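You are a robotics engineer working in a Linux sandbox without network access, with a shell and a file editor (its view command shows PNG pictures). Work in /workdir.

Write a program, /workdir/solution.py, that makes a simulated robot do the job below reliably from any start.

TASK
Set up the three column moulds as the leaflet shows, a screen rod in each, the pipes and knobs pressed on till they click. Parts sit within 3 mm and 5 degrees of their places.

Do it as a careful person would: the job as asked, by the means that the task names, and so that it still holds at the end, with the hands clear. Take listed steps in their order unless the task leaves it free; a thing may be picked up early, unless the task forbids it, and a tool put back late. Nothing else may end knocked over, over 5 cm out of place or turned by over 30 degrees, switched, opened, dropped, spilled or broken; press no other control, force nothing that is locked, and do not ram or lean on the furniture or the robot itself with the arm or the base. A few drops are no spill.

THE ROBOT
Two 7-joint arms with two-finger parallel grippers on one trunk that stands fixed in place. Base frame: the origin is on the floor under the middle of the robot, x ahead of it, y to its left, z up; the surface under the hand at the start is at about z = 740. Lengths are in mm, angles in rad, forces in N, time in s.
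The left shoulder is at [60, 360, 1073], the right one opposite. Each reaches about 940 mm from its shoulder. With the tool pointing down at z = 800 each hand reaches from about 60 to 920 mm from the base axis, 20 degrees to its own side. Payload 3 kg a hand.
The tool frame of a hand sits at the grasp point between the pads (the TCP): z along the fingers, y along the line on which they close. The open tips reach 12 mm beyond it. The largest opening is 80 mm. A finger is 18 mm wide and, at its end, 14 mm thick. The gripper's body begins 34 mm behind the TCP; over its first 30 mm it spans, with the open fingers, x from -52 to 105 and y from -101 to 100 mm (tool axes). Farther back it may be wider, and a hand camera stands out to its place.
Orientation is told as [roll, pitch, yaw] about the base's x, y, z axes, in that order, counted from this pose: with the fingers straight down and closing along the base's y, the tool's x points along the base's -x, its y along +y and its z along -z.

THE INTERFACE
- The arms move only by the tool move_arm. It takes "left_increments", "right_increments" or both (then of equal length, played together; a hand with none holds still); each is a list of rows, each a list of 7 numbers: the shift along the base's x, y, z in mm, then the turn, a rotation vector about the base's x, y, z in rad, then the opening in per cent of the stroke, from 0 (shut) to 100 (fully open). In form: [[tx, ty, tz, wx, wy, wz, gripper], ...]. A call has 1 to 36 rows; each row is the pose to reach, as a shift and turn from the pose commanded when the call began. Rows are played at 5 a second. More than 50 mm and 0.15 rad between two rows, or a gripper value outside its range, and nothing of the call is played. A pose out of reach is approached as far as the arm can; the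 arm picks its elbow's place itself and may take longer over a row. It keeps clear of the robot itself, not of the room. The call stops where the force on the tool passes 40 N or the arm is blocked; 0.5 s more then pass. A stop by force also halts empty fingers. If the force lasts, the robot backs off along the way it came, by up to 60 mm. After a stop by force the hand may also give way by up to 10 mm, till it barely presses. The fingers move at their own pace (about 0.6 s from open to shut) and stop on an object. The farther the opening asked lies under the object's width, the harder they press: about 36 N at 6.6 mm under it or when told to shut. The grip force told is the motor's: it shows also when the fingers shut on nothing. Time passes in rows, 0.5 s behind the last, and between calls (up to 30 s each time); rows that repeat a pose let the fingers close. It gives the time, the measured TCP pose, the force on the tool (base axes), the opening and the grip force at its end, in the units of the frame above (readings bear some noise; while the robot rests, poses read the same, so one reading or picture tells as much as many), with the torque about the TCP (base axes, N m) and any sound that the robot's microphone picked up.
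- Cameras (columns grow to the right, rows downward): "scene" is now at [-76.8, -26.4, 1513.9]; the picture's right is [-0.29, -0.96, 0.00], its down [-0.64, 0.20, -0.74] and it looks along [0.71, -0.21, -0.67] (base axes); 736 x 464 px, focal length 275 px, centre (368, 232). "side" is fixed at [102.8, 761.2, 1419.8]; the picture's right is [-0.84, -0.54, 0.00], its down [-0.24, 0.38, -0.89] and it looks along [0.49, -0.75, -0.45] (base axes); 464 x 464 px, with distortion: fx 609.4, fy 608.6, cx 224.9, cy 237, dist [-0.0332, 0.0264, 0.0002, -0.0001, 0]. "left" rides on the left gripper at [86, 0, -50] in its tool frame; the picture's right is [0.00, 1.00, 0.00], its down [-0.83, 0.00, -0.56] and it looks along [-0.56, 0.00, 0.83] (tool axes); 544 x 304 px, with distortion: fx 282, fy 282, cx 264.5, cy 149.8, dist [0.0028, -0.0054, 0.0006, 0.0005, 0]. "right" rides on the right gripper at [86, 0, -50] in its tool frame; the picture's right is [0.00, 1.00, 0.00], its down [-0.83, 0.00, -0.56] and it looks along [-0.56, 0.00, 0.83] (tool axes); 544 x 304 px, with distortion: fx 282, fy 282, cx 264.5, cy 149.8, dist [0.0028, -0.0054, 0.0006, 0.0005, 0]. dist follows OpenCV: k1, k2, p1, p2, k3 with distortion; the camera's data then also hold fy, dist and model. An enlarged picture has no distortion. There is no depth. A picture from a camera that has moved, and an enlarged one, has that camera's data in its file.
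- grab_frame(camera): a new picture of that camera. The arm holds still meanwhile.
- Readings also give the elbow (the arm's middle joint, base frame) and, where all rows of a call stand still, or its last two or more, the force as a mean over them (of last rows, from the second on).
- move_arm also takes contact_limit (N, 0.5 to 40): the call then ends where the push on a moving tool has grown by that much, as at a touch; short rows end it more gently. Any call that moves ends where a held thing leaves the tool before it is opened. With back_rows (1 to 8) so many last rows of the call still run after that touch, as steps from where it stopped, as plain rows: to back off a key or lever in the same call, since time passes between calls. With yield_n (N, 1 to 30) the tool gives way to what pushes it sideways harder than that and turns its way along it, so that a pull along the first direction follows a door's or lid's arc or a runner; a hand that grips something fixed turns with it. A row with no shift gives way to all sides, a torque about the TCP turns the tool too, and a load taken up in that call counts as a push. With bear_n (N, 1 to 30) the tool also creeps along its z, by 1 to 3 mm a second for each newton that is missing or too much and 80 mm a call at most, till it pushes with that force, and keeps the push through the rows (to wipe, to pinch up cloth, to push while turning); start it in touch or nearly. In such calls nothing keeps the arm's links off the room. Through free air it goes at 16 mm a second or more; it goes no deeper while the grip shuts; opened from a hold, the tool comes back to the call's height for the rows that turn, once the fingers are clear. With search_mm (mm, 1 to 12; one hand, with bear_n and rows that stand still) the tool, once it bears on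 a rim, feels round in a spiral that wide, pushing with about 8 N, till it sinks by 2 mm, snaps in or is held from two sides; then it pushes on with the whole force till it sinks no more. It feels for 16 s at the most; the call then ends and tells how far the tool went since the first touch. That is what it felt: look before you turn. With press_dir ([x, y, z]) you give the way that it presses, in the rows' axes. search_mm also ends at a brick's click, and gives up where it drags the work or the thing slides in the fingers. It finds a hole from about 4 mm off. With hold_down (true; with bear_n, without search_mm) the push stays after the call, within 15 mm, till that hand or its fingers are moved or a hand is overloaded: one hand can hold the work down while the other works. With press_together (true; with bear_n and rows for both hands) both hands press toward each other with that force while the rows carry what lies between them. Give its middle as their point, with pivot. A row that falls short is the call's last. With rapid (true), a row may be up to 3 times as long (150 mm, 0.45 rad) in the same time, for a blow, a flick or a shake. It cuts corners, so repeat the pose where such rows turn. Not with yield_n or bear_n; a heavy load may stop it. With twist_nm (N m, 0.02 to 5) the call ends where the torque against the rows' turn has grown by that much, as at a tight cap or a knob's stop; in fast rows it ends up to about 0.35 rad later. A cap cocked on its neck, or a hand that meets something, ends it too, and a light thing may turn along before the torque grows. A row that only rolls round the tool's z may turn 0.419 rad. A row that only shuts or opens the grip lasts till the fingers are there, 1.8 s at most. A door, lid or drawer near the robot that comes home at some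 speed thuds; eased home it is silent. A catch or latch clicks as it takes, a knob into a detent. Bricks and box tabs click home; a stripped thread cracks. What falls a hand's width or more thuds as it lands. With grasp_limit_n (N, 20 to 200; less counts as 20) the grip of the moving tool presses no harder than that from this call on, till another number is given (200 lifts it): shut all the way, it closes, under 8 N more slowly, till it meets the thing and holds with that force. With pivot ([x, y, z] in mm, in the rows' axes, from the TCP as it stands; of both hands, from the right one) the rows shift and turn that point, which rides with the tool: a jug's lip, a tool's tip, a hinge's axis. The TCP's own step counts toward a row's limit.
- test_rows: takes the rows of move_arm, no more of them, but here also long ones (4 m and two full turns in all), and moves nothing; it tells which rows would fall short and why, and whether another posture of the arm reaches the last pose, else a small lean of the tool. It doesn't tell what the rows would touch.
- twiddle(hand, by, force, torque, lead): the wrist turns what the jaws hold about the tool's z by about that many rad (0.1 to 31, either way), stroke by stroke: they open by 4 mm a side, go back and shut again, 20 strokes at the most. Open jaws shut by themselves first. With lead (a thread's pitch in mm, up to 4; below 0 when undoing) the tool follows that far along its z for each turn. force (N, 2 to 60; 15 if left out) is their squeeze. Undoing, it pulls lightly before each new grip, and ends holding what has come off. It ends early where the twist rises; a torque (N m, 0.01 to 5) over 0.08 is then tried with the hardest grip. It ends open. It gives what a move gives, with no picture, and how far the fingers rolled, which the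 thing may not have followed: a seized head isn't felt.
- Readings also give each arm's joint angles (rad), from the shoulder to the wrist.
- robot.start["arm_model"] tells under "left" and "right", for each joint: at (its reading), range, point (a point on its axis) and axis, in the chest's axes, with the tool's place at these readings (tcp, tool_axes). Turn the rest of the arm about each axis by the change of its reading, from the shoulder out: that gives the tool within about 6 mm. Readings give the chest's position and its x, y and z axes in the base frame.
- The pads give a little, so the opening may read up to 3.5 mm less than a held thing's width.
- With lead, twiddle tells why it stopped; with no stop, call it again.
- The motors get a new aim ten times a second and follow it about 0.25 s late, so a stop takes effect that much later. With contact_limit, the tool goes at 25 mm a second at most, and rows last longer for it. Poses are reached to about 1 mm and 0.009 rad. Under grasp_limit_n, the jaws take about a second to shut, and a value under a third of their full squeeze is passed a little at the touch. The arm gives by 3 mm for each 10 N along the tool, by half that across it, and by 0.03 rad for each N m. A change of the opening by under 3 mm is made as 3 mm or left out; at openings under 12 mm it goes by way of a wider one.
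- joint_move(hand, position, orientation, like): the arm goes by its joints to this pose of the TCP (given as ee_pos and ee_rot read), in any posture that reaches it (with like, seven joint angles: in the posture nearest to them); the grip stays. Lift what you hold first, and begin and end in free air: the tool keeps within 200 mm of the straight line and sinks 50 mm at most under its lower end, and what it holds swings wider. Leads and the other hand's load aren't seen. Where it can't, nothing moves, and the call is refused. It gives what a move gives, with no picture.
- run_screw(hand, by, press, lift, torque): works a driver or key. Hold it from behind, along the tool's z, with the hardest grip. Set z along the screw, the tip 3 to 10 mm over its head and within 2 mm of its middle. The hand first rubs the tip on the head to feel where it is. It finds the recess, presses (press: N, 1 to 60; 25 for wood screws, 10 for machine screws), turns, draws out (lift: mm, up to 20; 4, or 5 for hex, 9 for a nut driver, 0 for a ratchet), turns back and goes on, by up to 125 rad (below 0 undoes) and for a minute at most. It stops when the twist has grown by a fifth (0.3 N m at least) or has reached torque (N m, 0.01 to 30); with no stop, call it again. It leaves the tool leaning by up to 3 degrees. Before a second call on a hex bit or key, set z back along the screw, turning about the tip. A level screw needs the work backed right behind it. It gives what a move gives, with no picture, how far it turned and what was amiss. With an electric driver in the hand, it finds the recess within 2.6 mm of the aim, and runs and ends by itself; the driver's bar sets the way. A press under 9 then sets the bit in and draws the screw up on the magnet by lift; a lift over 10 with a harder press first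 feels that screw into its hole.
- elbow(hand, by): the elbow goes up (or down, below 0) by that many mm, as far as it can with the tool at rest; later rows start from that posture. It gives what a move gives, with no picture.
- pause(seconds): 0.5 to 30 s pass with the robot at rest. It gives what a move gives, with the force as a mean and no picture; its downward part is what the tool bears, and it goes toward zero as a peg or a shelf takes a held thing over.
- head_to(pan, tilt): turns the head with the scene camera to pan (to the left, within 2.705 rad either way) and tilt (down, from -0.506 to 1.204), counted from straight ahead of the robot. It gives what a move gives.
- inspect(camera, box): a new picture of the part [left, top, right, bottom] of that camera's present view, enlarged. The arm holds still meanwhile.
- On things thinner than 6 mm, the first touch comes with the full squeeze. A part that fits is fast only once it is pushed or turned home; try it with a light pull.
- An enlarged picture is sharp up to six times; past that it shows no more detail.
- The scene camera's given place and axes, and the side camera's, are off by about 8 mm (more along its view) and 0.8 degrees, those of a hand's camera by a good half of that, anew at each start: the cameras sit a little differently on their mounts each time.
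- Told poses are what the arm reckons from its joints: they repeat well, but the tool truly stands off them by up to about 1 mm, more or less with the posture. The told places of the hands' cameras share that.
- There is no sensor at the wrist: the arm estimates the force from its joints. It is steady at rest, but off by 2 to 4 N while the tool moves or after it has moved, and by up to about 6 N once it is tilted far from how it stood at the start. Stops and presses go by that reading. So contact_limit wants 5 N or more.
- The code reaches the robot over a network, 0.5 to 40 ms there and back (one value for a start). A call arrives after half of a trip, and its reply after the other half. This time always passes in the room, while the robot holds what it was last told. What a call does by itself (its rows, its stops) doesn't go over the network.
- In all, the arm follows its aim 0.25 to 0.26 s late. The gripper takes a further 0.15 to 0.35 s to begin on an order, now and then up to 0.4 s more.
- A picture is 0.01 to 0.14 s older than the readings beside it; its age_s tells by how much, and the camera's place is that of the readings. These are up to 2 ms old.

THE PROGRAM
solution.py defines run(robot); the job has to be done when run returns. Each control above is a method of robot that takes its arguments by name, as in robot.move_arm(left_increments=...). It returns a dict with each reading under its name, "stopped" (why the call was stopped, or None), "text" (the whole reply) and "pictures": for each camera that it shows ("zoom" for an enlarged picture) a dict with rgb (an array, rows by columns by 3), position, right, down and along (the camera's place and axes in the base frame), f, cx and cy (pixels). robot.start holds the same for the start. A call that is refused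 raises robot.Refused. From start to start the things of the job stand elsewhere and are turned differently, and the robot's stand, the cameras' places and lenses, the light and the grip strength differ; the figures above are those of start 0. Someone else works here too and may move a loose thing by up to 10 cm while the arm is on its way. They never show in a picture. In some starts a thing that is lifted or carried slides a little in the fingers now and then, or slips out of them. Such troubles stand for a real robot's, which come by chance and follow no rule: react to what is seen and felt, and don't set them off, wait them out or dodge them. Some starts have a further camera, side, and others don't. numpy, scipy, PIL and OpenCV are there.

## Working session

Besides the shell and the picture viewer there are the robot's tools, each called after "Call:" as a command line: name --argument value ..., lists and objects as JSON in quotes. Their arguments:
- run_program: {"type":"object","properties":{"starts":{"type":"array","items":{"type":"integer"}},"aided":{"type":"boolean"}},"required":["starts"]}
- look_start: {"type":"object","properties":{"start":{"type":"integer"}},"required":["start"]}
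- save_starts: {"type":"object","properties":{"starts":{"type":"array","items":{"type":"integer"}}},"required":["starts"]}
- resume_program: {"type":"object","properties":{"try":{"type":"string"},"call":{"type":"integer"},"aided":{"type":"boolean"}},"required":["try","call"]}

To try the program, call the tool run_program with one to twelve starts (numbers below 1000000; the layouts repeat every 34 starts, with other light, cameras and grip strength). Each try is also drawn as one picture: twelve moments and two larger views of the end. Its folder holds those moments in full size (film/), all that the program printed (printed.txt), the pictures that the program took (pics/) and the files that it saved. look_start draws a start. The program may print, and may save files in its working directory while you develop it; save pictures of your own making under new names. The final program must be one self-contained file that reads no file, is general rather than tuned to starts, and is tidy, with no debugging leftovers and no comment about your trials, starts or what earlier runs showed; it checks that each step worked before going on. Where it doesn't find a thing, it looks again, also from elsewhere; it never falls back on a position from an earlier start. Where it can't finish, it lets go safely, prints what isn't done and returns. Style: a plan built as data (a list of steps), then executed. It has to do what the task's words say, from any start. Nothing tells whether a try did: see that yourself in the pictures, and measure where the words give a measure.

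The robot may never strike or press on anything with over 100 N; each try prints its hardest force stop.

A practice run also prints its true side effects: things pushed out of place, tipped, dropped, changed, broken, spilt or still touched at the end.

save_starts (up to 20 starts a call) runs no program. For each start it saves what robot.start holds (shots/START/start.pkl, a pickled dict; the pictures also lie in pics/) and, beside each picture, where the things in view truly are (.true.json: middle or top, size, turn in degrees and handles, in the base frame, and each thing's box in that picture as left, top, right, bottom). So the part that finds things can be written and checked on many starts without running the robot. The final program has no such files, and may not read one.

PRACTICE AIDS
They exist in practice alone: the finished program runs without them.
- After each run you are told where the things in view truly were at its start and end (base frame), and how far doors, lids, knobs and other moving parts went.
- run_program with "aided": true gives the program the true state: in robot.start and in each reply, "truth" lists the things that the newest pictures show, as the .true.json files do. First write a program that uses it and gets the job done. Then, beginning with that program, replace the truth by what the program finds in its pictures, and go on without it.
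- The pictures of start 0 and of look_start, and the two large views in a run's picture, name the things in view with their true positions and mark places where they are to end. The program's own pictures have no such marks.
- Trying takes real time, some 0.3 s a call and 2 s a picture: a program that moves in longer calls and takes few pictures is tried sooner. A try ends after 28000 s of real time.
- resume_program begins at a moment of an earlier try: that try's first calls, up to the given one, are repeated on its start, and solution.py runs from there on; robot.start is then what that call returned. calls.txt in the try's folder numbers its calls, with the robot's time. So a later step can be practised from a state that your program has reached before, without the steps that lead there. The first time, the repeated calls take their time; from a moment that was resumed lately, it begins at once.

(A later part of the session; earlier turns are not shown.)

```bash
cd /workdir && wc -l src/*.py && cat src/e_plan.py
```

```text
  223 src/a_shapes.py
  340 src/b_vision.py
  185 src/c_bench.py
  347 src/d_arm.py
  280 src/e_plan.py
  440 src/f_job.py
 1815 total
# ---------------------------------------------------------------- choosing grasps

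# One carry: the part, taken at `source` by an arm whose tool has the pose `grip` in the part's
# frame, and brought to `goal`, which is either its place or a free spot on the bench.
Leg = namedtuple("Leg", "cost arm thing hold grip source goal final")
LEANS = (0.0, 0.17, -0.17, 0.32, -0.32, 0.47, -0.47, 0.6, -0.6)
STEEP_LEANS = (0.67, 0.74, 0.82)
FINE_LEANS = sorted(np.arange(-0.8375, 0.85, 0.025), key=abs)
ROLLS = (0.0, 0.2, -0.2, 0.35, -0.35, 0.5, -0.5)
LEAN_COST, CARRY_COST, STEEPEST, NEAR_SEAT = 40.0, 45.0, 1.3, 170.0


def grip_of(hold, lean):
    """The tool's pose in a standing part's frame."""
    tips = 12 * np.cos(lean) + 9 * abs(np.sin(lean))
    middle = shift(0, hold.y, hold.low + tips) @ spin(z=hold.yaw)
    return middle @ tool_pose(np.sign(lean) * hold.short, 0, 0, lean=lean)


def fallen_grips(part):
    """Yields the ways to take a fallen part so that leaning the hand turns it toward upright."""
    shape, poses = part.shape, [part.pose]
    if shape is PIPE:
        poses.append(part.pose @ shift(z=shape.height) @ spin(y=np.pi))
    upside_down = tilt_of(part.pose) > 3.0
    for pose, hold, roll in product(poses, shape.waists, ROUND[::4] if upside_down else ROLLS):
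        heading, tilt = np.arctan2(pose[1, 2], pose[0, 2]), tilt_of(pose)
        pose = shift(*place_of(pose)) @ spin(z=heading) @ spin(y=tilt) @ spin(z=roll)
        up = pose[2, :3] * (1, 0, 1)
        for lean, yaw in product(np.radians(range(-56, 57, 7)), (0, np.pi)):
            grip = shift(z=hold.low + 12) @ spin(y=-tilt) @ tool_pose(0, 0, 0, yaw, lean)
            lift = lift_off_bench(pose @ grip, opening_of(hold))
            grip = shift(*lift * up / (up @ up)) @ grip
            if (lift < (14 if upside_down else 8.5)
                    and box_gap(apply(inv(grip), shape.cloud), BODY) > 3):
                cost = LEAN_COST * tilt_of(pose @ grip @ DOWN) + 1.5 * lift
                yield cost + 15 * shape.waists.index(hold), pose, grip, hold


def opening_of(hold):
    return min(hold.width + 2 * hold.gap, WIDEST)


def cheapest(legs):
    return min(filter(None, legs), key=lambda leg: leg.cost, default=None)


class Planner:
    """Finds the next carry that brings a part to its place, or nearer to it.

    For a part in a tight corner it tries more leans and higher holds, and leaves less room.
    """

    def __init__(self, bench, arms, tight=False):
        self.bench, self.arms, self.tight = bench, arms, tight
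        self.least_gap = 0.1 if tight else 2.5

    def stance(self, arm, turns, pose, hold, grip, cloud, other_end=None):
        """The cost of the best way to hold a part at a pose, and the pose turned to suit it."""
        if norm(place_of(pose) - arm.shoulder) > STRETCH + FLANGE + 100:
            return None
        options = []
        for turn in turns:
            turned = pose @ spin(z=turn)
            tool = turned @ grip
            slack, (yaw, off) = arm.slack(tool), arm.yaw(tool)
            outward = yaw - np.arctan2(*(tool[:3, 3] - arm.shoulder)[1::-1])
            swing = 0.0 if other_end is None else yaw - arm.yaw(other_end @ grip)[0]
            if slack > 1.5 and off < YAW_PLAY and not self.bench.blocks(tool):
                strain = 0.4 * max(25 - slack, 0) + 40 * ramp(arm.bend(tool), 0.35, -0.15)
                options.append((strain + 2 * abs(outward) + swing ** 2, turned))
        best, near = None, cloud[norm(cloud[:, :2] - pose[:2, 3], axis=1) < 400]
        for cost, turned in sorted(options, key=lambda option: option[0]):
            if best and cost > best[0]:
                break
            gap = arm.clearance(turned @ grip, opening_of(hold), near)
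            cost += 0.04 * (FAR - gap) ** 2 + 4 * max(8 - gap, 0)
            if gap > self.least_gap and (best is None or cost < best[0]):
                best = cost, turned
        return best

    def puts(self, shape, seat):
        """The ways to hold a part in its place, the best first."""
        cloud, legs = self.bench.cloud(), []
        holds = [hold for hold in shape.holds if hold.final]
        for lean, arm, hold in product(LEANS, self.arms, holds):
            grip = grip_of(hold, lean)
            put = self.stance(arm, shape.turns, seat, hold, grip, cloud)
            if put:
                cost = put[0] + LEAN_COST * abs(lean) + 3 * holds.index(hold)
                legs.append(Leg(cost, arm, None, hold, grip, None, put[1], True))
        return sorted(legs, key=lambda leg: leg.cost)

    def direct(self, thing, pose, puts):
        """The best carry from a pose on the bench straight to the part's place."""
        cloud, best = self.bench.cloud([thing]), None
        for put in puts:
            if best and put.cost > best.cost:
                break
            take = self.stance(put.arm, thing.shape.turns, pose, put.hold, put.grip, cloud,
                               put.goal)
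            if take:
                leg = put._replace(cost=put.cost + take[0], thing=thing, source=take[1])
                best = cheapest([best, leg])
        return best

    def takes(self, thing, cloud):
        """The ways to pick a part up at all, the best first."""
        shape, legs = thing.shape, []
        if thing.fallen():
            turns, ways = [0.0], fallen_grips(thing)
        else:
            turns, leans, holds = shape.turns, LEANS + STEEP_LEANS, shape.holds
            if self.tight:
                leans = FINE_LEANS
                holds = [hold._replace(gap=7, low=hold.low + 2) for hold in holds]
            ways = [(LEAN_COST * abs(lean) + hold.short, thing.pose, grip_of(hold, lean), hold)
                    for lean, hold in product(leans, holds)]
        for (cost, pose, grip, hold), arm in product(ways, self.arms):
            cost += 10 * self.arms.index(arm)
            if legs and not thing.fallen() and cost > cheapest(legs).cost + 15:
                continue
            take = self.stance(arm, turns, pose, hold, grip, cloud)
            if take:
                legs.append(Leg(cost + take[0], arm, thing, hold, grip, take[1], None, False))
        return sorted(legs, key=lambda leg: leg.cost)

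    def spots(self, thing, tilt, cloud):
        """Free poses on the bench for a part at a tilt, the near and roomy ones first."""
        bench, shape, found = self.bench, thing.shape, []
        foot = apply(shape.lie(tilt), shape.cloud[::max(1, len(shape.cloud) // 80)]) * (1, 1, 0)
        if shape.round:
            foot = np.vstack([foot, circle(norm(foot, axis=1).max(), 0)])
        others, clutter = cKDTree(cloud[:, :2]), cKDTree(bench.clutter[:, :2])
        yaws = [0.0] if shape.round else np.radians([0, 30, -30, 60, -60, 90])
        for x, y, yaw in product(XS[::12], YS[::12], yaws):
            pose = shift(x, y, BENCH) @ spin(z=yaw)
            points = apply(pose, foot)
            if bench.holds(points, 20).all():
                room = min(tree.query(points[:, :2], distance_upper_bound=110)[0].min() - margin
                           for tree, margin in ((others, 0), (clutter, 25)))
                if room > 20:
                    way = 0.1 * distance(pose, thing.pose) + 10 * abs(yaw)
                    found.append((way - min(room, 70), pose))
        return [pose for _, pose in sorted(found, key=lambda pair: pair[0])]

    def landings(self, take, tilt, spots, cloud):
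        """Yields carries that leave a part at one of some spots, as low as the hand allows."""
        lie = take.thing.shape.lie(tilt)
        lie = shift(z=lift_off_bench(shift(z=BENCH) @ lie @ take.grip, opening_of(take.hold))) @ lie
        for k, spot in enumerate(spots):
            turns = take.thing.shape.turns
            if take.thing.fallen() and tilt == tilt_of(take.thing.pose):
                # A lying part is raised most easily when its top points to the shoulder.
                inward = np.arctan2(*(take.arm.shoulder - place_of(spot))[1::-1])
                turns = inward + np.linspace(-0.6, 0.6, 7)
            put = self.stance(take.arm, turns, spot, take.hold, lie @ take.grip, cloud,
                              take.source @ inv(lie))
            if put:
                cost = take.cost + put[0] + 0.03 * distance(spot, take.source)
                yield k, take._replace(cost=CARRY_COST + cost, goal=put[1] @ lie)

    def relay(self, thing, worth):
        """The best carry to a free spot, given what it costs to go on from each spot."""
        cloud, legs, onward = self.bench.cloud([thing]), [], {}
        tilt = tilt_of(thing.pose) * thing.fallen()
        spots = self.spots(thing, tilt, cloud)
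        for take in self.takes(thing, cloud)[:6]:
            for k, leg in self.landings(take, tilt, spots, cloud):
                if k not in onward:
                    onward[k] = worth(leg.goal)
                if onward[k] is not None:
                    legs.append(leg._replace(cost=leg.cost + onward[k]))
                if len(legs) >= 10:
                    break
            if legs:
                break
        return cheapest(legs)

    def tipping(self, part, takes, tilts):
        """The best carry that leaves a fallen part at one of some tilts."""
        cloud, options = self.bench.cloud([part]), []
        spots = {tilt: self.spots(part, tilt, cloud)[:60] for tilt in tilts}
        for take, tilt in product(takes, tilts):
            tool = shift(z=BENCH) @ part.shape.lie(tilt) @ take.grip
            lift, lean = lift_off_bench(tool, opening_of(take.hold)), tilt_of(tool @ DOWN)
            if lift < 9 and lean < STEEPEST:
                options.append((take.cost + 100 * tilt + 2 * lift + LEAN_COST * lean ** 2,
                                take, tilt))
        for _, take, tilt in sorted(options, key=lambda option: option[0])[:40]:
            legs = [leg for _, leg in islice(self.landings(take, tilt, spots[tilt], cloud), 6)]
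            for leg in sorted(legs, key=lambda leg: leg.cost)[:2]:
                if leg.arm.reaches([leg.source @ leg.grip, leg.goal @ leg.grip]):
                    return leg
        return None

    def righting(self, part):
        """The best carry that turns a fallen part upright, or else as near to that as can be."""
        shape, now = part.shape, tilt_of(part.pose)
        takes = self.takes(part, self.bench.cloud([part]))
        lower = [lie + over for lie in shape.lies for over in (0, 0.08)
                 if shape.sway < lie < now - 0.3]
        for tilts in (np.linspace(0, shape.sway, 4), lower, [now]):
            leg = self.tipping(part, takes, tilts)
            if leg:
                return leg
        return self.clear_way(part)

    def refuge(self, arm):
        """A free spot for the part that an arm holds."""
        part, cloud = Thing(arm.load.shape, arm.pose() @ arm.held), self.bench.cloud()
        take = Leg(0.0, arm, part, arm.hold, inv(arm.held), part.pose, None, False)
        tilt = tilt_of(part.pose) * (part.fallen() and arm.load.fallen())
        legs = self.landings(take, tilt, self.spots(part, tilt, cloud), cloud)
        best = cheapest(leg for _, leg in islice(legs, 10))
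        if best is None:
            raise Stuck(f"there is no room to set the {part.shape.name} down")
        return best.goal

    def clear_way(self, part):
        """The best carry that takes another loose part out of the way of this one."""
        others = [other for other in self.bench.loose() if other is not part]

        def gap(take, other, pose):
            return take.arm.clearance(take.source @ take.grip, opening_of(take.hold),
                                      apply(pose, other.shape.cloud))

        def blockers(take):
            return [other for other in others if gap(take, other, other.pose) <= self.least_gap]

        takes = sorted(self.takes(part, self.bench.cloud(self.bench.loose())),
                       key=lambda take: take.cost + CARRY_COST * len(blockers(take)))
        for take in takes[:4]:
            rest = take.cost + CARRY_COST * len(blockers(take))
            best = cheapest(self.relay(other, lambda spot: rest if gap(take, other, spot) > FAR - 1
                                       else None) for other in blockers(take))
            if best:
                return best
        return None

    def placing(self, parts, puts):
        """The best carry that takes one of some standing parts to its place, or nearer to it."""
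        best = cheapest(self.direct(part, part.pose, puts) for part in parts)
        if best and best.cost < puts[0].cost + CARRY_COST:
            return best
        for part in parts:
            def onward(spot):
                leg = self.direct(part, spot, puts)
                return leg and leg.cost

            best = cheapest([best, self.relay(part, onward)])
        return best or cheapest(self.clear_way(part) for part in parts)

    def shut_in(self, shape, seat):
        """The loose parts that a hand could no longer get at with a part in this seat."""
        now = self.bench.cloud(self.bench.loose())
        then = np.vstack([now, apply(seat, shape.cloud)])
        return [part for part in self.bench.loose() if distance(part.pose, seat) < NEAR_SEAT
                and not self.takes(part, then) and self.takes(part, now)]

    def next_leg(self, shape, seat):
        puts, footprint = self.puts(shape, seat), cKDTree(apply(seat, shape.cloud)[:, :2])

        def gap(part):
            return footprint.query(part.cloud()[:, :2])[0].min()

        def take_away(part):
            return self.relay(part, lambda spot: 0 if distance(spot, seat) > NEAR_SEAT else None)

        nearest, parts = min(self.bench.loose(), key=gap, default=None), self.bench.loose(shape)
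        if nearest and (not puts or gap(nearest) < 3):
            return take_away(nearest)
        standing, leg = [part for part in parts if not part.fallen()], None
        for part in self.shut_in(shape, seat):
            leg = leg or (self.placing([part], puts) if part in standing
                          else take_away(part) or self.clear_way(part))
        leg = leg or self.placing(standing, puts)
        for part in filter(Thing.fallen, parts):
            leg = leg or self.righting(part)
        return leg
```

```bash
cd /workdir && cat src/f_job.py
```

```text
# ---------------------------------------------------------------- the job

# A step sets one part at `y` along the base, with its foot `seat` above the base's foot. The part
# slides in over the last `entry` mm, round or into its `guide`; it is let go `drop` above its
# seat, after being pressed on if it `snaps`.
Step = namedtuple("Step", "shape y seat entry guide drop snaps")
PLAN = ([Step(BUNG, y, 8, 10, BASE, 0, False) for y in SOCKETS]
        + [Step(PIPE, y, 30, 12, BUNG, 0, True) for y in SOCKETS]
        + [Step(YOKE, 0, 90, 50, PIPE, 5, False)]
        + [Step(ROD, y, 42, 98, PIPE, 0, False) for y in SOCKETS]
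        + [Step(LID, y, 132, 52, PIPE, 0, False) for y in SOCKETS]
        + [Step(KNOB, y, 172, 12, LID, 0, True) for y in SOCKETS])

# Tool poses as x, y, z, yaw and lean: in the robot's frame to park and to find the base, and from
# the base's foot to calibrate a camera and to look over the bench.
PARKING = {"right": (500, -480, 1080), "left": (450, 430, 1100)}
LOOKOUTS = [(590, y, 1060) for y in (-320, -60, -580, 120)]
CLOSE_UPS = [(-25, -10, 220), (-35, -35, 230, 1.3), (-105, -10, 190, 0, -0.35),
             (-35, 15, 230, -1.3)]
SURVEY = [(-65, -250, 300), (-235, -270, 320), (-235, -10, 320), (-235, 250, 320),
          (-185, 430, 310), (-95, 220, 310)]
SECOND_SURVEY = [(-40, 290, 290, 0.5), (-130, 100, 270, 0.8), (-130, 0, 270, -0.8),
                 (-60, -330, 290, -0.5), (-330, -330, 300), (-330, -50, 300), (-330, 250, 300)]
INSPECTION = (-75, 0, 200)
LEFT_SURVEY = [(-225, 370, 310, -0.6), (-145, 350, 260, -1.2)]
IN_HAND = (1.2, 1.2, 3, 0.01, 0.06, 0.04)
# Where a part is aimed, along the hand's x and y, after each time that it would not go in.
RETRIES = ((0, 0), (1.2, 0), (-1.2, 0), (0, 0), (0, 1.2), (0, -1.2))
# The yoke's way over the pipes' rims: toward the robot, along the base, height and tilt.
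THREADING = ((6, 0, 7, 0.2), (6, 0, 1.5, 0.2), (-3.5, 0, 1.5, 0.2), (-3.5, 2, 1.5, 0.2),
             (-3.5, -2, 1.5, 0.2), (-3.5, 0, 1.5, 0.2), (-3, 0, -5, 0), (0, 0, -8, 0))
LINED_UP, ATTEMPTS = 3, 14


def sits(part, seat):
    off = norm(part.middle() - Thing(part.shape, seat).middle())
    return off < 3 and tilt_of(part.pose) < np.radians(5)


class Job:
    def __init__(self, robot):
        self.right, self.left = self.arms = Arm(robot, "right"), Arm(robot, "left")
        self.bench = self.origin = self.focus = None
        self.placed, self.clicked, self.rechecked, self.misses = {}, set(), set(), Counter()

    # -- getting to know the bench

    def park(self, arm):
        goal = tool_pose(*PARKING[arm.side])
        try:
            if not arm.is_at(goal):
                arm.travel(goal, self.bench)
        except Trouble:
            if not arm.cramped:
                raise
        if arm.cramped or arm.twist() > 0.3:
            arm.untwist(place_of(goal))

    def keep_posture(self, arm):
        if arm.cramped or arm.twist() > 0.95:
            self.park(arm)

    def look_from(self, arm, origin, station, points=None):
        goal = arm.within_reach(origin @ tool_pose(*station), 5)
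        self.keep_posture(arm)
        for _ in range(4 if self.bench else 0):
            if not arm.passes(goal, WIDEST, self.bench.cloud()):
                goal = arm.within_reach(shift(z=25) @ goal, 5)
        arm.travel(goal, self.bench, WIDEST)
        return arm.look(points)

    def find_base(self):
        for lookout in LOOKOUTS:
            self.right.travel(tool_pose(*lookout), None, WIDEST)
            view = self.right.look()
            for pose in candidates(view, BASE, [], most=3):
                trial = Thing(BASE, pose)
                fit([view], [trial], [], (10, 10, 8, 0, 0, 0.05), (12, 8, 5, 3, 2, 1.5))
                if view.match(trial, []).merit > 0.3:
                    return Thing(BASE, pose)
        raise Stuck("the base plate was not found")

    def survey(self):
        """Finds the base, calibrates the right camera on it, and finds all else on the bench."""
        self.park(self.left)
        self.park(self.right)
        base = self.find_base()
        self.origin = self.focus = shift(*place_of(base.pose))
        close = [self.look_from(self.right, self.origin, station, base.cloud())
                 for station in CLOSE_UPS]
        views = [self.look_from(self.right, self.origin, station) for station in SURVEY]
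        fit(close, [base], [], (10, 10, 0, 0, 0, 0.05), (12, 10, 8, 6, 4),
            camera_spread=(8, 8, 8, 0, 0, 0))
        fit(close + views, [base], [], (3, 3, 0, 0, 0, 0.02), (4, 3, 2, 1, 0.7, 0.5, 0.5),
            camera_spread=(4, 4, 4, 0.01, 0.01, 0.01))
        self.bench = Bench(base)
        self.bench.search(views, least=0.7)
        self.bench.find_edges(views)
        self.right.wall = self.bench.right_end()
        self.bench.search(views, least=0.5)
        views += self.search_bench()
        self.bench.map_clutter(views)

    def examine(self, *suspects, raised=False):
        """Looks closely and from three sides at what may be a part, to tell how it lies."""
        arm, views = self.right, []
        cloud = np.vstack([suspect.cloud()[::9] for suspect in suspects])
        x, y, _ = middle = suspects[0].middle()
        origin = shift(x, y, max(cloud[:, 2].max() - 110, BENCH))
        outward = np.arctan2(*(middle - arm.shoulder)[1::-1])
        round_it = np.vstack([cloud + step for step in cuboid(*[(-22, 22)] * 3)])
        self.park(self.left)
        for turn in (-0.8, 0, 0.8):
            with suppress(Trouble):
                views.append(self.look_from(arm, origin @ spin(z=outward + turn), INSPECTION,
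                                            round_it))
        if views:
            self.bench.identify(views, list(suspects), raised)

    def search_seats(self, within=np.inf):
        """Looks for missing parts in and over the open seats, where they may have dropped."""
        steps = [step for step in PLAN if step not in self.placed and self.guides(step)]
        for step in sorted(steps, key=lambda step: distance(self.seat(step), self.focus)):
            seat = self.seat(step)
            if self.bench.missing(step.shape) and distance(seat, self.focus) < within:
                heights = np.linspace(0, step.entry, step.entry // 9 + 1)
                self.examine(*(Thing(step.shape, shift(z=height) @ seat) for height in heights),
                             raised=True)

    def search_bench(self):
        """Looks from one station after another till the place of every part is known."""
        bench, views = self.bench, []
        stations = sorted(SURVEY, key=lambda station: distance(
            self.origin @ shift(station[0] + 130, station[1]), self.focus)) + SECOND_SURVEY
        for station in stations:
            if not any(map(bench.missing, KIT)):
                break
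            self.park(self.left)
            try:
                view = self.look_from(self.right, self.origin, station)
            except Trouble:
                continue
            views.append(view)
            bench.confirm([view], bench.loose())
            for shape in filter(bench.missing, KIT):
                for suspect in bench.suspects(view, shape)[:3]:
                    if bench.missing(shape) and bench.has_room(suspect):
                        self.examine(suspect)
        return views

    def find_missing(self):
        """Finds the parts that were moved or dropped, and counts those in their seats as placed."""
        self.search_seats(within=50)
        self.search_bench()
        self.search_seats()
        for step, part in product(PLAN, self.bench.loose()):
            if (part.shape is step.shape and step not in self.placed
                    and (step in self.clicked or not step.snaps) and sits(part, self.seat(step))):
                part.pose, part.seated, self.placed[step] = self.seat(step), True, part

    def recheck(self):
        """Looks over the bench from other sides, in case something was mistaken before."""
        self.park(self.left)
        views = []
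        for station in SECOND_SURVEY:
            with suppress(Trouble):
                views.append(self.look_from(self.right, self.origin, station))
        self.bench.confirm(views, self.bench.loose())
        self.bench.map_clutter(views)
        self.bench.blocked.clear()

    def calibrate_left(self):
        """Makes the left camera agree with what the right one has found."""
        views = [self.look_from(self.left, self.origin, station) for station in LEFT_SURVEY]
        things = [Thing(thing.shape, thing.pose) for thing in self.bench.things
                  if thing.shape in (BASE, BUNG, PIPE)]
        fit(views, things, things, (0.7, 0.7, 0.3, 0, 0, 0.003), (12, 10, 7, 5, 3, 2, 1.5, 1),
            camera_spread=(4, 4, 4, 0.01, 0.01, 0.01))

    # -- taking and setting down

    def sight(self, leg, things):
        """Makes sure that a part is still there, and tells the tool's pose for taking it."""
        bench, view = self.bench, leg.arm.look()
        known = len(bench.things)
        bench.confirm([view], things)
        match = view.match(leg.thing, bench.things)
        if leg.thing in bench.things and match.seen > 0.2 and match.share < 0.5:
            bench.things.remove(leg.thing)
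        if len(bench.things) < known:
            raise Trouble("a part is not where it was")
        return leg.thing.pose @ leg.grip

    def fetch(self, leg):
        arm, part, bench = leg.arm, leg.thing, self.bench
        part.pose = leg.source
        self.park(self.left if arm is self.right else self.right)
        if arm.camera.bench is None:
            self.calibrate_left()
        self.keep_posture(arm)
        bench.blocked.append(leg.source @ leg.grip)
        arm.travel(arm.cruising(leg.source @ leg.grip), bench, opening_of(leg.hold))
        grasp = self.sight(leg, bench.loose())
        room = arm.clearance(grasp, arm.opening, bench.cloud([part]))
        if room <= 0:
            raise Trouble(f"there is no room for the hand at the {part.shape.name}")
        gently = {"contact_limit": 15} if room < 10 else {}
        above = part.cloud()[:, 2].max() + 24 - arm.lowest(grasp)
        if above + 10 < arm.aim[2, 3] - grasp[2, 3]:
            arm.go(shift(z=above) @ grasp, **gently)
            grasp = self.sight(leg, [part])
        arm.nudge(shift(z=above) @ grasp, **gently)
        untouched = arm.lower(arm.pose()[2, 3] - grasp[2, 3])
        if untouched and norm(place_of(arm.pose()) - place_of(grasp)) > 1.5:
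            arm.nudge(grasp)
        if arm.pose()[2, 3] > grasp[2, 3] + 3:
            raise Trouble(f"the hand did not get down to the {part.shape.name}")
        arm.set_opening(0)
        bench.things.remove(part)
        if not arm.grips(leg.hold):
            arm.set_opening(opening_of(leg.hold))
            raise Trouble(f"the fingers missed the {part.shape.name}")
        bench.blocked.pop()
        held = inv(arm.pose()) @ grasp @ inv(leg.grip)
        held[1, 3] = inv(leg.grip)[1, 3]
        arm.load, arm.hold, arm.held = part, leg.hold, held

    def study_load(self, arm, view):
        """Measures how the part lies between the fingers, where it may have slid or swung."""
        shape, trials = arm.load.shape, []
        axes = shift(*place_of(view.tool)) @ spin(z=heading_of(view.tool))
        slides = np.arange(0, arm.leeway(), 6)
        for slips, enough in (([(0, 0)], 0.8), (product(slides, [0]), 0.6),
                              (product(slides, (-0.3, -0.15, 0.15, 0.3)), 0.5)):
            for slide, swing in slips:
                part = Thing(shape, axes @ spin(y=swing) @ shift(z=-slide) @ inv(axes)
                             @ view.tool @ arm.held)
                fit([view], [part], [], IN_HAND, (4, 3, 2.5, 1.5, 0.8, 0.5, 0.4), frame=axes)
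                match = view.match(part, [])
                trials.append((match.share - 0.008 * slide - 0.3 * abs(swing), match, part))
            _, match, part = max(trials, key=lambda trial: trial[0])
            if match.share > enough or match.seen < 0.2:
                break
        else:
            raise Trouble(f"the {shape.name} does not show between the fingers")
        arm.held = inv(view.tool) @ part.pose
        return part

    def let_go(self, arm, pose):
        part = arm.load
        arm.set_opening(opening_of(arm.hold))
        part.pose, arm.load = pose, None
        self.bench.things.append(part)
        clear = part.cloud()[:, 2].max() + 20 - arm.lowest(arm.aim)
        arm.go(arm.cruising(shift(z=clear) @ arm.aim))

    def set_down(self, arm, spot, doubtful=False):
        """Leaves a part on the bench; if there is doubt about how it then lies, it is examined."""
        part, hover = arm.load, shift(z=25 + min(arm.leeway(), 36)) @ spot @ inv(arm.held)
        arm.travel(arm.within_reach(hover), self.bench)
        with suppress(Trouble):
            self.study_load(arm, arm.look(apply(arm.pose() @ arm.held, part.shape.cloud)))
        arm.nudge(shift(z=12) @ spot @ inv(arm.held))
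        arm.lower(arm.load_above(spot))
        if arm.load_above(spot) > 6:
            raise Trouble(f"the {part.shape.name} touched something above the bench")
        self.let_go(arm, spot)
        if doubtful:
            self.focus = spot
            self.bench.things.remove(part)
            self.examine(part)

    # -- putting in place

    def seat(self, step):
        return self.bench.base.pose @ shift(0, step.y, step.seat)

    def guides(self, step):
        if step.guide is BASE:
            return [self.bench.base]
        return [thing for other, thing in self.placed.items() if other.shape is step.guide
                and (step.shape is YOKE or other.y == step.y)]

    def check_grip(self, arm, step, seat):
        """Makes sure that the part, as it now lies between the fingers, can still be put in."""
        tool = shift(z=step.drop) @ seat @ inv(arm.held)
        slid = place_of(inv(arm.held))[2] - place_of(grip_of(arm.hold, tilt_of(tool @ DOWN)))[2]
        if (tilt_of(arm.pose() @ arm.held) > 0.12 or step.snaps and slid > 6 or arm.slack(tool) < 0
                or arm.clearance(tool, opening_of(arm.hold), self.bench.cloud()) < 0.5):
            raise Trouble(f"the {step.shape.name} has shifted in the fingers")

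    def take_aim(self, arm, step, seat):
        """Looks at the part and its guides together, and tells where its seat truly is."""
        guides = [Thing(guide.shape, guide.pose) for guide in self.guides(step)]
        foot = step.shape.cloud[step.shape.cloud[:, 2] < 35]
        view = arm.look(np.vstack([apply(arm.pose() @ arm.held, foot),
                                   apply(shift(z=step.entry) @ seat, foot[foot[:, 2] < 5]),
                                   apply(seat @ shift(z=step.entry * (step.guide is PIPE)),
                                         circle(32, 0))]))
        part = self.study_load(arm, view)
        self.check_grip(arm, step, seat)
        others = [thing for thing in self.bench.things if thing not in self.guides(step)]
        fit([view], guides, [part, *guides, *others], (1.5, 1.5, 0.4, 0, 0, 0.002),
            (3, 2, 1.2, 0.7, 0.5, 0.4))
        enough = 0.5 if step.shape is YOKE else 0.75
        moves = [apply(new.pose @ inv(old.pose), place_of(seat)) - place_of(seat)
                 for new, old in zip(guides, self.guides(step))
                 if view.match(new, [part, *guides, *others]).share > enough]
        return shift(*np.mean(moves or [np.zeros(3)], axis=0)) @ seat

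    def line_up(self, arm, mouth):
        """Brings the part down to just above its mouth, taking out what the readings show amiss."""
        arm.nudge(shift(z=16) @ mouth @ inv(arm.held), contact_limit=12)
        for height in (10, 6, LINED_UP):
            arm.move(*place_of(mouth) + (0, 0, height) - place_of(arm.pose() @ arm.held),
                     contact_limit=12)

    def thread(self, arm, mouth):
        """Dips the yoke's near side past the pipes' rims and draws the pipes into its rings."""
        near = np.sign((arm.shoulder - place_of(mouth)) @ mouth[:3, 0])
        tool = shift(z=-LINED_UP) @ inv(mouth) @ arm.aim
        marks = [arm.aim] + [mouth @ shift(near * x, y, z) @ spin(y=near * tilt) @ tool
                             for x, y, z, tilt in THREADING]
        arm.play([pose for start, end in zip(marks, marks[1:])
                  for pose in arm.sweep(start, end, pace=2.5)[1:] + [end]], contact_limit=14)
        arm.check_load()
        return arm.load_above(mouth) < THREADING[-1][2] + 1.8

    def enter(self, arm, step, goal):
        """Lowers the part from its mouth to its seat; tells whether it went in."""
        if step.shape is not YOKE or self.thread(arm, shift(z=step.entry) @ goal):
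            arm.lower(arm.load_above(goal) - (step.drop or -1.5))
            if arm.load_above(goal) < step.drop + (5 if step.snaps else 2.5):
                return True
        arm.move(z=step.entry + 22 - arm.load_above(goal))
        return False

    def install(self, arm, step, seat):
        name = step.shape.name
        hover = step.entry + max(26, arm.leeway() + 10)
        arm.travel(arm.within_reach(shift(z=hover) @ seat @ inv(arm.held)), self.bench)
        arm.snapped = False
        for _ in range(4):
            goal = self.take_aim(arm, step, seat)
            aside = arm.aim[:3, :2] @ RETRIES[self.misses[step] % len(RETRIES)]
            self.line_up(arm, shift(*aside[:2], step.entry) @ goal)
            if self.enter(arm, step, goal):
                break
            self.misses[step] += 1
        else:
            raise Trouble(f"the {name} would not go in")
        if step.snaps:
            arm.press()
            if not arm.snapped:
                raise Trouble(f"the {name} did not click")
            self.clicked.add(step)
            arm.move(*(place_of(goal) - place_of(arm.pose() @ arm.held))[:2])
        part = arm.load
        self.let_go(arm, seat)
        self.check_seat(arm, part)
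        part.seated, self.placed[step] = True, part

    def check_seat(self, arm, part):
        """Looks whether a part sits in its place; if it does not seem to, it counts as missing."""
        view, trial = arm.look(part.cloud()), Thing(part.shape, part.pose)
        others = [thing for thing in self.bench.things if thing is not part]
        fit([view], [trial], others, (1.5, 1.5, 1, 0.02, 0.02, 0.01), (3, 2, 1.2, 0.7, 0.5))
        match = view.match(trial, others, metal=bool(part.shape.metal))
        if match.seen > 0.1 and not (match.share > 0.5 and sits(trial, part.pose)):
            self.bench.things.remove(part)
            raise Trouble(f"the {part.shape.name} does not show in its place")

    # -- working through the plan

    def free_hands(self):
        for arm in self.arms:
            self.keep_posture(arm)
            if arm.load:
                self.set_down(arm, Planner(self.bench, self.arms).refuge(arm), doubtful=True)

    def advance(self, step):
        """Makes the one carry that brings a step nearest to being done."""
        release = shift(z=step.drop) @ self.seat(step)
        leg = (Planner(self.bench, self.arms).next_leg(step.shape, release)
               or Planner(self.bench, self.arms, tight=True).next_leg(step.shape, release))
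        if leg is None:
            reason = f"no {step.shape.name} was found within reach"
            if step in self.rechecked:
                raise Stuck(reason)
            self.rechecked.add(step)
            self.recheck()
            raise Trouble(reason)
        try:
            self.fetch(leg)
            if leg.final:
                self.install(leg.arm, step, shift(z=-step.drop) @ leg.goal)
            else:
                self.set_down(leg.arm, leg.goal, doubtful=leg.thing.fallen())
        except Trouble:
            self.focus = leg.arm.pose()
            raise

    def perform(self, step):
        for _ in range(ATTEMPTS):
            try:
                self.free_hands()
                self.find_missing()
                if step not in self.placed:
                    self.advance(step)
            except Trouble as trouble:
                print(f"Trying again, as {trouble}.")
            if step in self.placed:
                return
        raise Stuck(f"the {step.shape.name} could not be put in its place")

    def withdraw(self):
        """Sets down what is still held and takes the hands away."""
        for arm in self.arms:
            with suppress(Trouble, Stuck):
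                self.free_hands()
            with suppress(Trouble):
                if arm.load:
                    arm.lower(arm.lowest(arm.pose()) - BENCH)
                    self.let_go(arm, arm.pose() @ arm.held)
            with suppress(Trouble):
                self.park(arm)


def run(robot):
    job = Job(robot)
    try:
        job.survey()
        for step in PLAN:
            job.perform(step)
    except (Trouble, Stuck, robot.Refused, ArithmeticError, ValueError) as reason:
        print(f"Giving up, as {reason}.")
    job.withdraw()
    for step in PLAN:
        if step not in job.placed:
            print(f"Not done: the {step.shape.name} at {step.y:+.0f} mm along the base.")
```

```bash
cd /workdir && cat src/d_arm.py
```

```text
# ---------------------------------------------------------------- the arms

class Trouble(Exception):
    """A step went wrong; the bench is looked at again and the step is tried anew."""


class Stuck(Exception):
    """The job cannot go on."""


CAMERA_PLACE = (86.1, 0.0, -50.3)
WIDEST, HARDEST_PRESS = 80.0, 33.0
ROW_SHIFT, ROW_TURN, SLOW = 45.0, 0.13, 18.0
# The hand's body, a block on its side and its camera, as boxes in the tool frame.
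BODY = [((-25, 25), (-104, 104), (-64, -34)), ((-35, 35), (-104, 104), (-100, -64)),
        ((-56, -25), (-20, 20), (-85, -47)), ((25, 113), (-20, 20), (-88, -46))]
HAND = np.vstack([cuboid(*box) for box in BODY + finger_boxes(WIDEST)])
UPPER_ARM, FOREARM, FOREARM_KINK = 326.6, 392.8, 0.21
STRETCH = UPPER_ARM + FOREARM
FLANGE, WRIST_OFFSET, LINK_RADIUS, YAW_MIDDLE, YAW_PLAY = 207, 88, 56, 0.76, 2.68
ELBOW_UP = [-0.25, -0.3, 0.0, 2.4, 0.0, 1.1, -0.25]
ROOMY, FAR = 18.0, 30.0
# Hands and loads cross the bench this high above it, over the tallest loose part.
CRUISE = 158.0


def box_gap(points, boxes):
    """The least distance from points to boxes, told up to FAR."""
    low, high = np.moveaxis(np.array(boxes, float), -1, 0)
    points = points[((points > low.min(0) - FAR) & (points < high.max(0) + FAR)).all(1)][:, None]
    outside = np.maximum(np.maximum(low - points, points - high), 0)
    return np.sqrt((outside ** 2).sum(-1).min(initial=FAR ** 2))


def line_gap(points, start, end):
    way, points = end - start, points - start
    along = np.clip(points @ way / (way @ way), 0, 1)
    return np.sqrt(((points - along[:, None] * way) ** 2).sum(1).min(initial=1e6))


def lift_off_bench(tool, opening):
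    """How far a tool has to be raised for the fingers and the hand to stay off the bench."""
    lifts = [0.0]
    for boxes, margin in ((finger_boxes(opening), 2.5), (BODY, 5.5)):
        lowest = (np.array(boxes) * tool[2, :3, None]).min(2).sum(1).min()
        lifts.append(BENCH + margin - tool[2, 3] - lowest)
    return max(lifts)


def unit(vector):
    return vector / norm(vector)


class Arm:
    """One arm with its hand and camera, and the part that it holds."""

    def __init__(self, robot, side):
        self.robot, self.side, self.reply = robot, side, robot.start
        self.sign = 1 if side == "left" else -1
        self.shoulder = np.add(robot.start["chest position"], (60, 360 * self.sign, 0))
        self.camera, self.wide = Camera(), robot.start["pictures"][side]
        # The bias makes the hand's readings agree with the told place of its camera.
        self.bias = np.zeros(3)
        self.bias = self.wide["position"] - apply(self.pose(), CAMERA_PLACE)
        self.aim, self.opening = self.pose(), WIDEST
        self.load = self.held = self.hold = None
        self.snapped, self.cramped, self.wall = False, False, YS[0]

    def reading(self, name):
        return np.array(self.reply[f"{self.side}_{name}"], float)

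    def pose(self):
        roll, pitch, yaw = self.reading("ee_rot")
        place = shift(*self.reading("ee_pos") + self.bias)
        return place @ spin(z=yaw) @ spin(y=pitch) @ spin(x=roll) @ DOWN

    def is_at(self, goal):
        error = inv(goal) @ self.pose()
        return norm(place_of(error)) < 5 and norm(turn_of(error)) < 0.04

    def grips(self, hold):
        return hold.width - 5 < self.reading("gripper_width") < hold.width + 3

    def load_above(self, pose):
        return (self.pose() @ self.held)[2, 3] - pose[2, 3]

    # -- where the arm can be

    def wrist(self, tool):
        along = tool[:3, 2]
        flange = tool[:3, 3] - FLANGE * along
        out = flange - self.shoulder
        return flange - WRIST_OFFSET * unit(out - along * (out @ along))

    def yaw(self, tool):
        """The hand's heading, and how far that is from the middle of the last joint's range."""
        x, y, _ = tool[:3, 3] - self.shoulder
        middle = np.arctan2(y, x) - self.sign * YAW_MIDDLE
        off = wrap(heading_of(tool) - middle)
        return middle + off, abs(off)

    def slack(self, tool):
        """How much farther than this pose the arm could stretch; below zero if out of reach."""
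        return STRETCH - norm(self.wrist(tool) - self.shoulder)

    def bend(self, tool):
        """How far the hand is bent down from the forearm's line; at zero the wrist may flip."""
        way = self.wrist(tool) - self.shoulder
        span = min(norm(way), STRETCH - 1)
        corner = np.arccos((span ** 2 + FOREARM ** 2 - UPPER_ARM ** 2) / (2 * span * FOREARM))
        slope = np.arcsin(unit(way)[2]) - corner - FOREARM_KINK
        return slope - np.arctan2(tool[2, 2], tool[:2, 2] @ unit(way[:2]))

    def links(self, tool):
        """The ends of the hand's neck, of the wrist's axle and of the forearm's last stretch."""
        wrist = self.wrist(tool)
        back = unit(self.shoulder - wrist)
        across = 75 * unit(np.cross(back, tool[:3, 2]))
        return np.array([apply(tool, [(0, 0, -150), (0, 0, -FLANGE)]),
                         (wrist - across, wrist + across), (wrist, wrist + 150 * back)])

    def wall_gap(self, tool):
        """How far the hand, its load and the wrist are from the wall at the bench's right end."""
        points = np.vstack([HAND, apply(self.held, self.load.shape.corners)]) if self.load else HAND
        return min(apply(tool, points)[:, 1].min(),
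                   self.links(tool)[..., 1].min() - LINK_RADIUS) - self.wall

    def clearance(self, tool, opening, cloud):
        """The least distance from hand, wrist and forearm to a cloud; zero if on the bench."""
        links = self.links(tool)
        if lift_off_bench(tool, opening) > 0.5 or self.wrist(tool)[2] < BENCH + 65:
            return 0.0
        high_up = cloud[cloud[:, 2] > links[..., 2].min() - LINK_RADIUS - FAR]
        return min(box_gap(apply(inv(tool), cloud), BODY + finger_boxes(opening)),
                   *(line_gap(high_up, *link) - LINK_RADIUS for link in links), self.wall_gap(tool))

    def sweep(self, start, end, bow=0.0, pace=ROW_SHIFT):
        """Poses from one to another, turning the way that the last joint allows."""
        ends = []
        for pose in (start, end):
            yaw = self.yaw(pose)[0]
            ends.append(np.r_[place_of(pose), yaw, turn_of(spin(z=-yaw) @ pose @ DOWN)])
        way = ends[1] - ends[0]
        rows = max((norm(way[:3]) + np.pi * bow) / pace, norm(way[3:]) / ROW_TURN)
        poses = []
        for share in np.linspace(0, 1, int(rows) + 2):
            now = ends[0] + share * way
            now[:2] += bow * np.sin(np.pi * share) * unit(self.shoulder[:2] - now[:2])
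            poses.append(shift(*now[:3]) @ spin(z=now[3]) @ spin(*now[4:]) @ DOWN)
        return poses

    def lowest(self, tool):
        """The height of the lowest point of the fingers and of what they hold."""
        points = np.vstack([cuboid(*box) for box in finger_boxes(self.opening)])
        if self.load:
            points = np.vstack([points, apply(self.held, self.load.shape.cloud)])
        return apply(tool, points)[:, 2].min()

    def cruising(self, tool):
        """A pose raised, if need be, to where the hand may cross the bench."""
        return self.within_reach(shift(z=max(BENCH + CRUISE - self.lowest(tool), 0)) @ tool)

    def leeway(self):
        """How far the load could slide down and still be held."""
        return self.load.shape.height - self.hold.low

    def passes(self, tool, opening, cloud):
        if self.slack(tool) < 0:
            return False
        if self.load:
            own = self.load.shape.cloud
            box = np.c_[own.min(0) - (0, 0, self.leeway()), own.max(0)]
            if box_gap(apply(inv(tool @ self.held), cloud), [box]) < 10:
                return False
        return self.clearance(tool, opening, cloud) > ROOMY

    def within_reach(self, tool, slack=1.5):
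        """A pose drawn off the wall, and toward the shoulder till the arm has some slack."""
        for _ in range(3):
            tool = shift(y=max(ROOMY + 2 - self.wall_gap(tool), 0)) @ tool
            inward = unit((self.shoulder - self.wrist(tool)) * (1, 1, 0))
            tool = shift(*inward * max(slack - self.slack(tool), 0)) @ tool
        return tool

    def route(self, goal, opening, cloud):
        """The lowest way up, across and down to a goal that keeps clear of a cloud."""
        ends = [self.cruising(pose) for pose in (self.aim, goal)]
        slack = min(12, *map(self.slack, ends))
        for rise, bow in sorted(product(range(0, 330, 25), (0, 80, 160)), key=sum):
            level = min(pose[2, 3] for pose in ends) + rise
            tops = [shift(z=max(level - pose[2, 3], 0)) @ pose for pose in ends]
            across = [self.within_reach(pose, slack) for pose in self.sweep(*tops, bow)]
            if all(self.passes(pose, opening, cloud) for pose in across):
                marks = [self.aim, ends[0], *across, ends[1], goal]
                paces = [SLOW] + [ROW_SHIFT + 4] * (len(marks) - 3) + [SLOW]
                return [pose for start, end, pace in zip(marks, marks[1:], paces)
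                        if not np.allclose(start, end, atol=0.002)
                        for pose in self.sweep(start, end, pace=pace)[1:]] or [goal]
        return None

    def reaches(self, stops):
        """Asks the robot whether its joints allow the way to each of some poses in turn."""
        marks = [self.aim] + [pose for stop in stops
                              for pose in (self.cruising(stop), stop, self.cruising(stop))]
        poses = [pose for start, end in zip(marks, marks[1:])
                 for pose in self.sweep(start, end, pace=100)[:0:-4][::-1]]
        rows = {f"{self.side}_increments": [self.row(pose) for pose in poses[:36]]}
        try:
            return "fall short" not in self.robot.test_rows(**rows)["text"]
        except self.robot.Refused:
            return False

    # -- moving

    def row(self, pose):
        return np.r_[place_of(pose) - place_of(self.aim), turn_of(pose @ inv(self.aim)),
                     100 * self.opening / WIDEST].tolist()

    def play(self, poses, **options):
        """Moves through poses; tells whether a touch or the end of a joint cut the move short."""
        while poses:
            rows = list(takewhile(lambda row: norm(row[3:6]) < 2.6, map(self.row, poses[:36])))
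            try:
                self.reply = self.robot.move_arm(**{f"{self.side}_increments": rows}, **options)
            except self.robot.Refused as refusal:
                raise Trouble(f"a move was refused ({refusal})") from refusal
            self.snapped |= any(line.startswith("heard") and "snap" in line
                                for line in self.reply["text"].splitlines())
            goal, poses = poses[len(rows) - 1], poses[len(rows):]
            stopped, short = self.reply["stopped"], "out of reach" in self.reply["text"]
            self.aim = self.pose() if stopped or short else goal
            if stopped or short and not self.is_at(goal):
                self.cramped |= short
                return True
        return False

    def check_load(self):
        if self.load and not self.grips(self.hold):
            name, self.load = self.load.shape.name, None
            raise Trouble(f"the {name} left the fingers")

    def follow(self, poses, **options):
        stopped = self.play(poses + poses[-1:], **options)
        self.check_load()
        if stopped:
            raise Trouble(f"the {self.side} arm was stopped on its way")

    def go(self, goal, **options):
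        self.follow(self.sweep(self.aim, goal, pace=SLOW)[1:], **options)

    def move(self, x=0.0, y=0.0, z=0.0, **options):
        self.go(shift(x, y, z) @ self.aim, **options)

    def nudge(self, goal, **options):
        """Moves by what the readings tell to be missing to a goal."""
        now = self.pose()
        turned = spin(*turn_of(goal @ inv(now))) @ shift(*-place_of(self.aim)) @ self.aim
        self.go(shift(*place_of(self.aim) + place_of(goal) - place_of(now)) @ turned, **options)

    def travel(self, goal, bench, opening=None):
        cloud = bench.cloud() if bench else np.zeros((0, 3))
        self.opening = self.opening if opening is None else opening
        if distance(self.aim, self.pose()) > 3 or abs(self.aim[2, 3] - self.pose()[2, 3]) > 3:
            self.aim = self.pose()
        poses = self.route(goal, max(self.opening, self.reading("gripper_width")), cloud)
        if poses is None:
            raise Trouble(f"no clear way for the {self.side} arm")
        self.follow(poses)
        if norm(place_of(self.pose()) - place_of(goal)) > 2:
            self.nudge(goal)
        if not self.is_at(goal):
            raise Trouble(f"the {self.side} arm fell short of its goal")

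    def lower(self, depth, limit=7.0):
        """Goes straight down till it is there or touches something; tells if it got there."""
        goal, rest, stop = shift(z=-depth) @ self.aim, self.reading("force"), np.inf
        for _ in range(5):
            count = int(abs(self.aim[2, 3] - goal[2, 3]) / 5) + 1
            steps = np.linspace(self.aim[2, 3] - goal[2, 3], 0, count + 1)[1:]
            stopped = self.play([shift(z=step) @ goal for step in steps], contact_limit=limit)
            self.check_load()
            if not stopped:
                return True
            height = self.aim[2, 3]
            self.aim = shift(z=height - goal[2, 3]) @ goal
            if norm(self.reading("force") - rest) > 4 or height > stop - 1.5:
                break
            stop = height
        return False

    def press(self):
        """Pushes straight down, a little harder each time, till something snaps; then eases off."""
        rest = self.aim
        for depth in np.arange(4, 45, 4):
            if self.snapped or self.reading("force")[2] > HARDEST_PRESS:
                break
            if self.play([shift(z=-depth + 2) @ rest, shift(z=-depth) @ rest]):
                break
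        self.go(shift(z=self.pose()[2, 3] - self.aim[2, 3] - 1) @ self.aim)

    def twist(self):
        """How far the upper arm has rolled; the more, the sooner the shoulder meets its stops."""
        return abs(self.reading("joint angles")[2])

    def untwist(self, place):
        """Rises into free air and goes to a place by its joints, elbow on top and hand down."""
        for _ in range(8):
            if self.pose()[2, 3] < place[2] - ROW_SHIFT:
                self.play([shift(z=ROW_SHIFT) @ self.aim])
        if self.lowest(self.pose()) < BENCH + CRUISE:
            raise Trouble(f"the {self.side} arm could not be raised")
        with suppress(self.robot.Refused):
            if self.twist() > 1.0:
                self.reply = self.robot.elbow(hand=self.side, by=200.0)
            self.reply = self.robot.joint_move(
                hand=self.side, position=(place - self.bias).tolist(), orientation=[0.0, 0.0, 0.0],
                like=ELBOW_UP)
        self.aim, self.cramped = self.pose(), False
        self.check_load()

    def set_opening(self, opening):
        self.opening = min(opening, WIDEST)
        if self.play([self.aim] * 3):
            self.play([self.aim] * 3)

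    # -- looking

    def look(self, points=None):
        """Takes a picture, enlarged round some points if they are given."""
        tool, width = self.pose(), self.reading("gripper_width")
        if points is None:
            picture = self.robot.grab_frame(camera=self.side)["pictures"][self.side]
            return View(self.camera, picture, tool, width)
        mount = shift(*CAMERA_PLACE) @ spin(y=-0.596) @ spin(z=np.pi / 2) @ self.camera.error
        local = apply(inv(tool @ mount), points)
        pixels = self.wide["f"] * local[:, :2] / np.maximum(local[:, 2:], 2.0)
        pixels += self.wide["cx"], self.wide["cy"]
        size = np.array(self.wide["rgb"].shape[1::-1])
        half = size / 2 * np.clip((np.ptp(np.clip(pixels, 0, size), axis=0) + 24) / size,
                                  1 / 6, 1).max()
        middle = (np.clip(pixels.min(0), 0, size) + np.clip(pixels.max(0), 0, size)) / 2
        middle = np.clip(middle, half, size - half)
        box = [int(round(edge)) for edge in (*middle - half, *middle + half)]
        picture = self.robot.inspect(camera=self.side, box=box)["pictures"]["zoom"]
        return View(self.camera, picture, tool, width)
```

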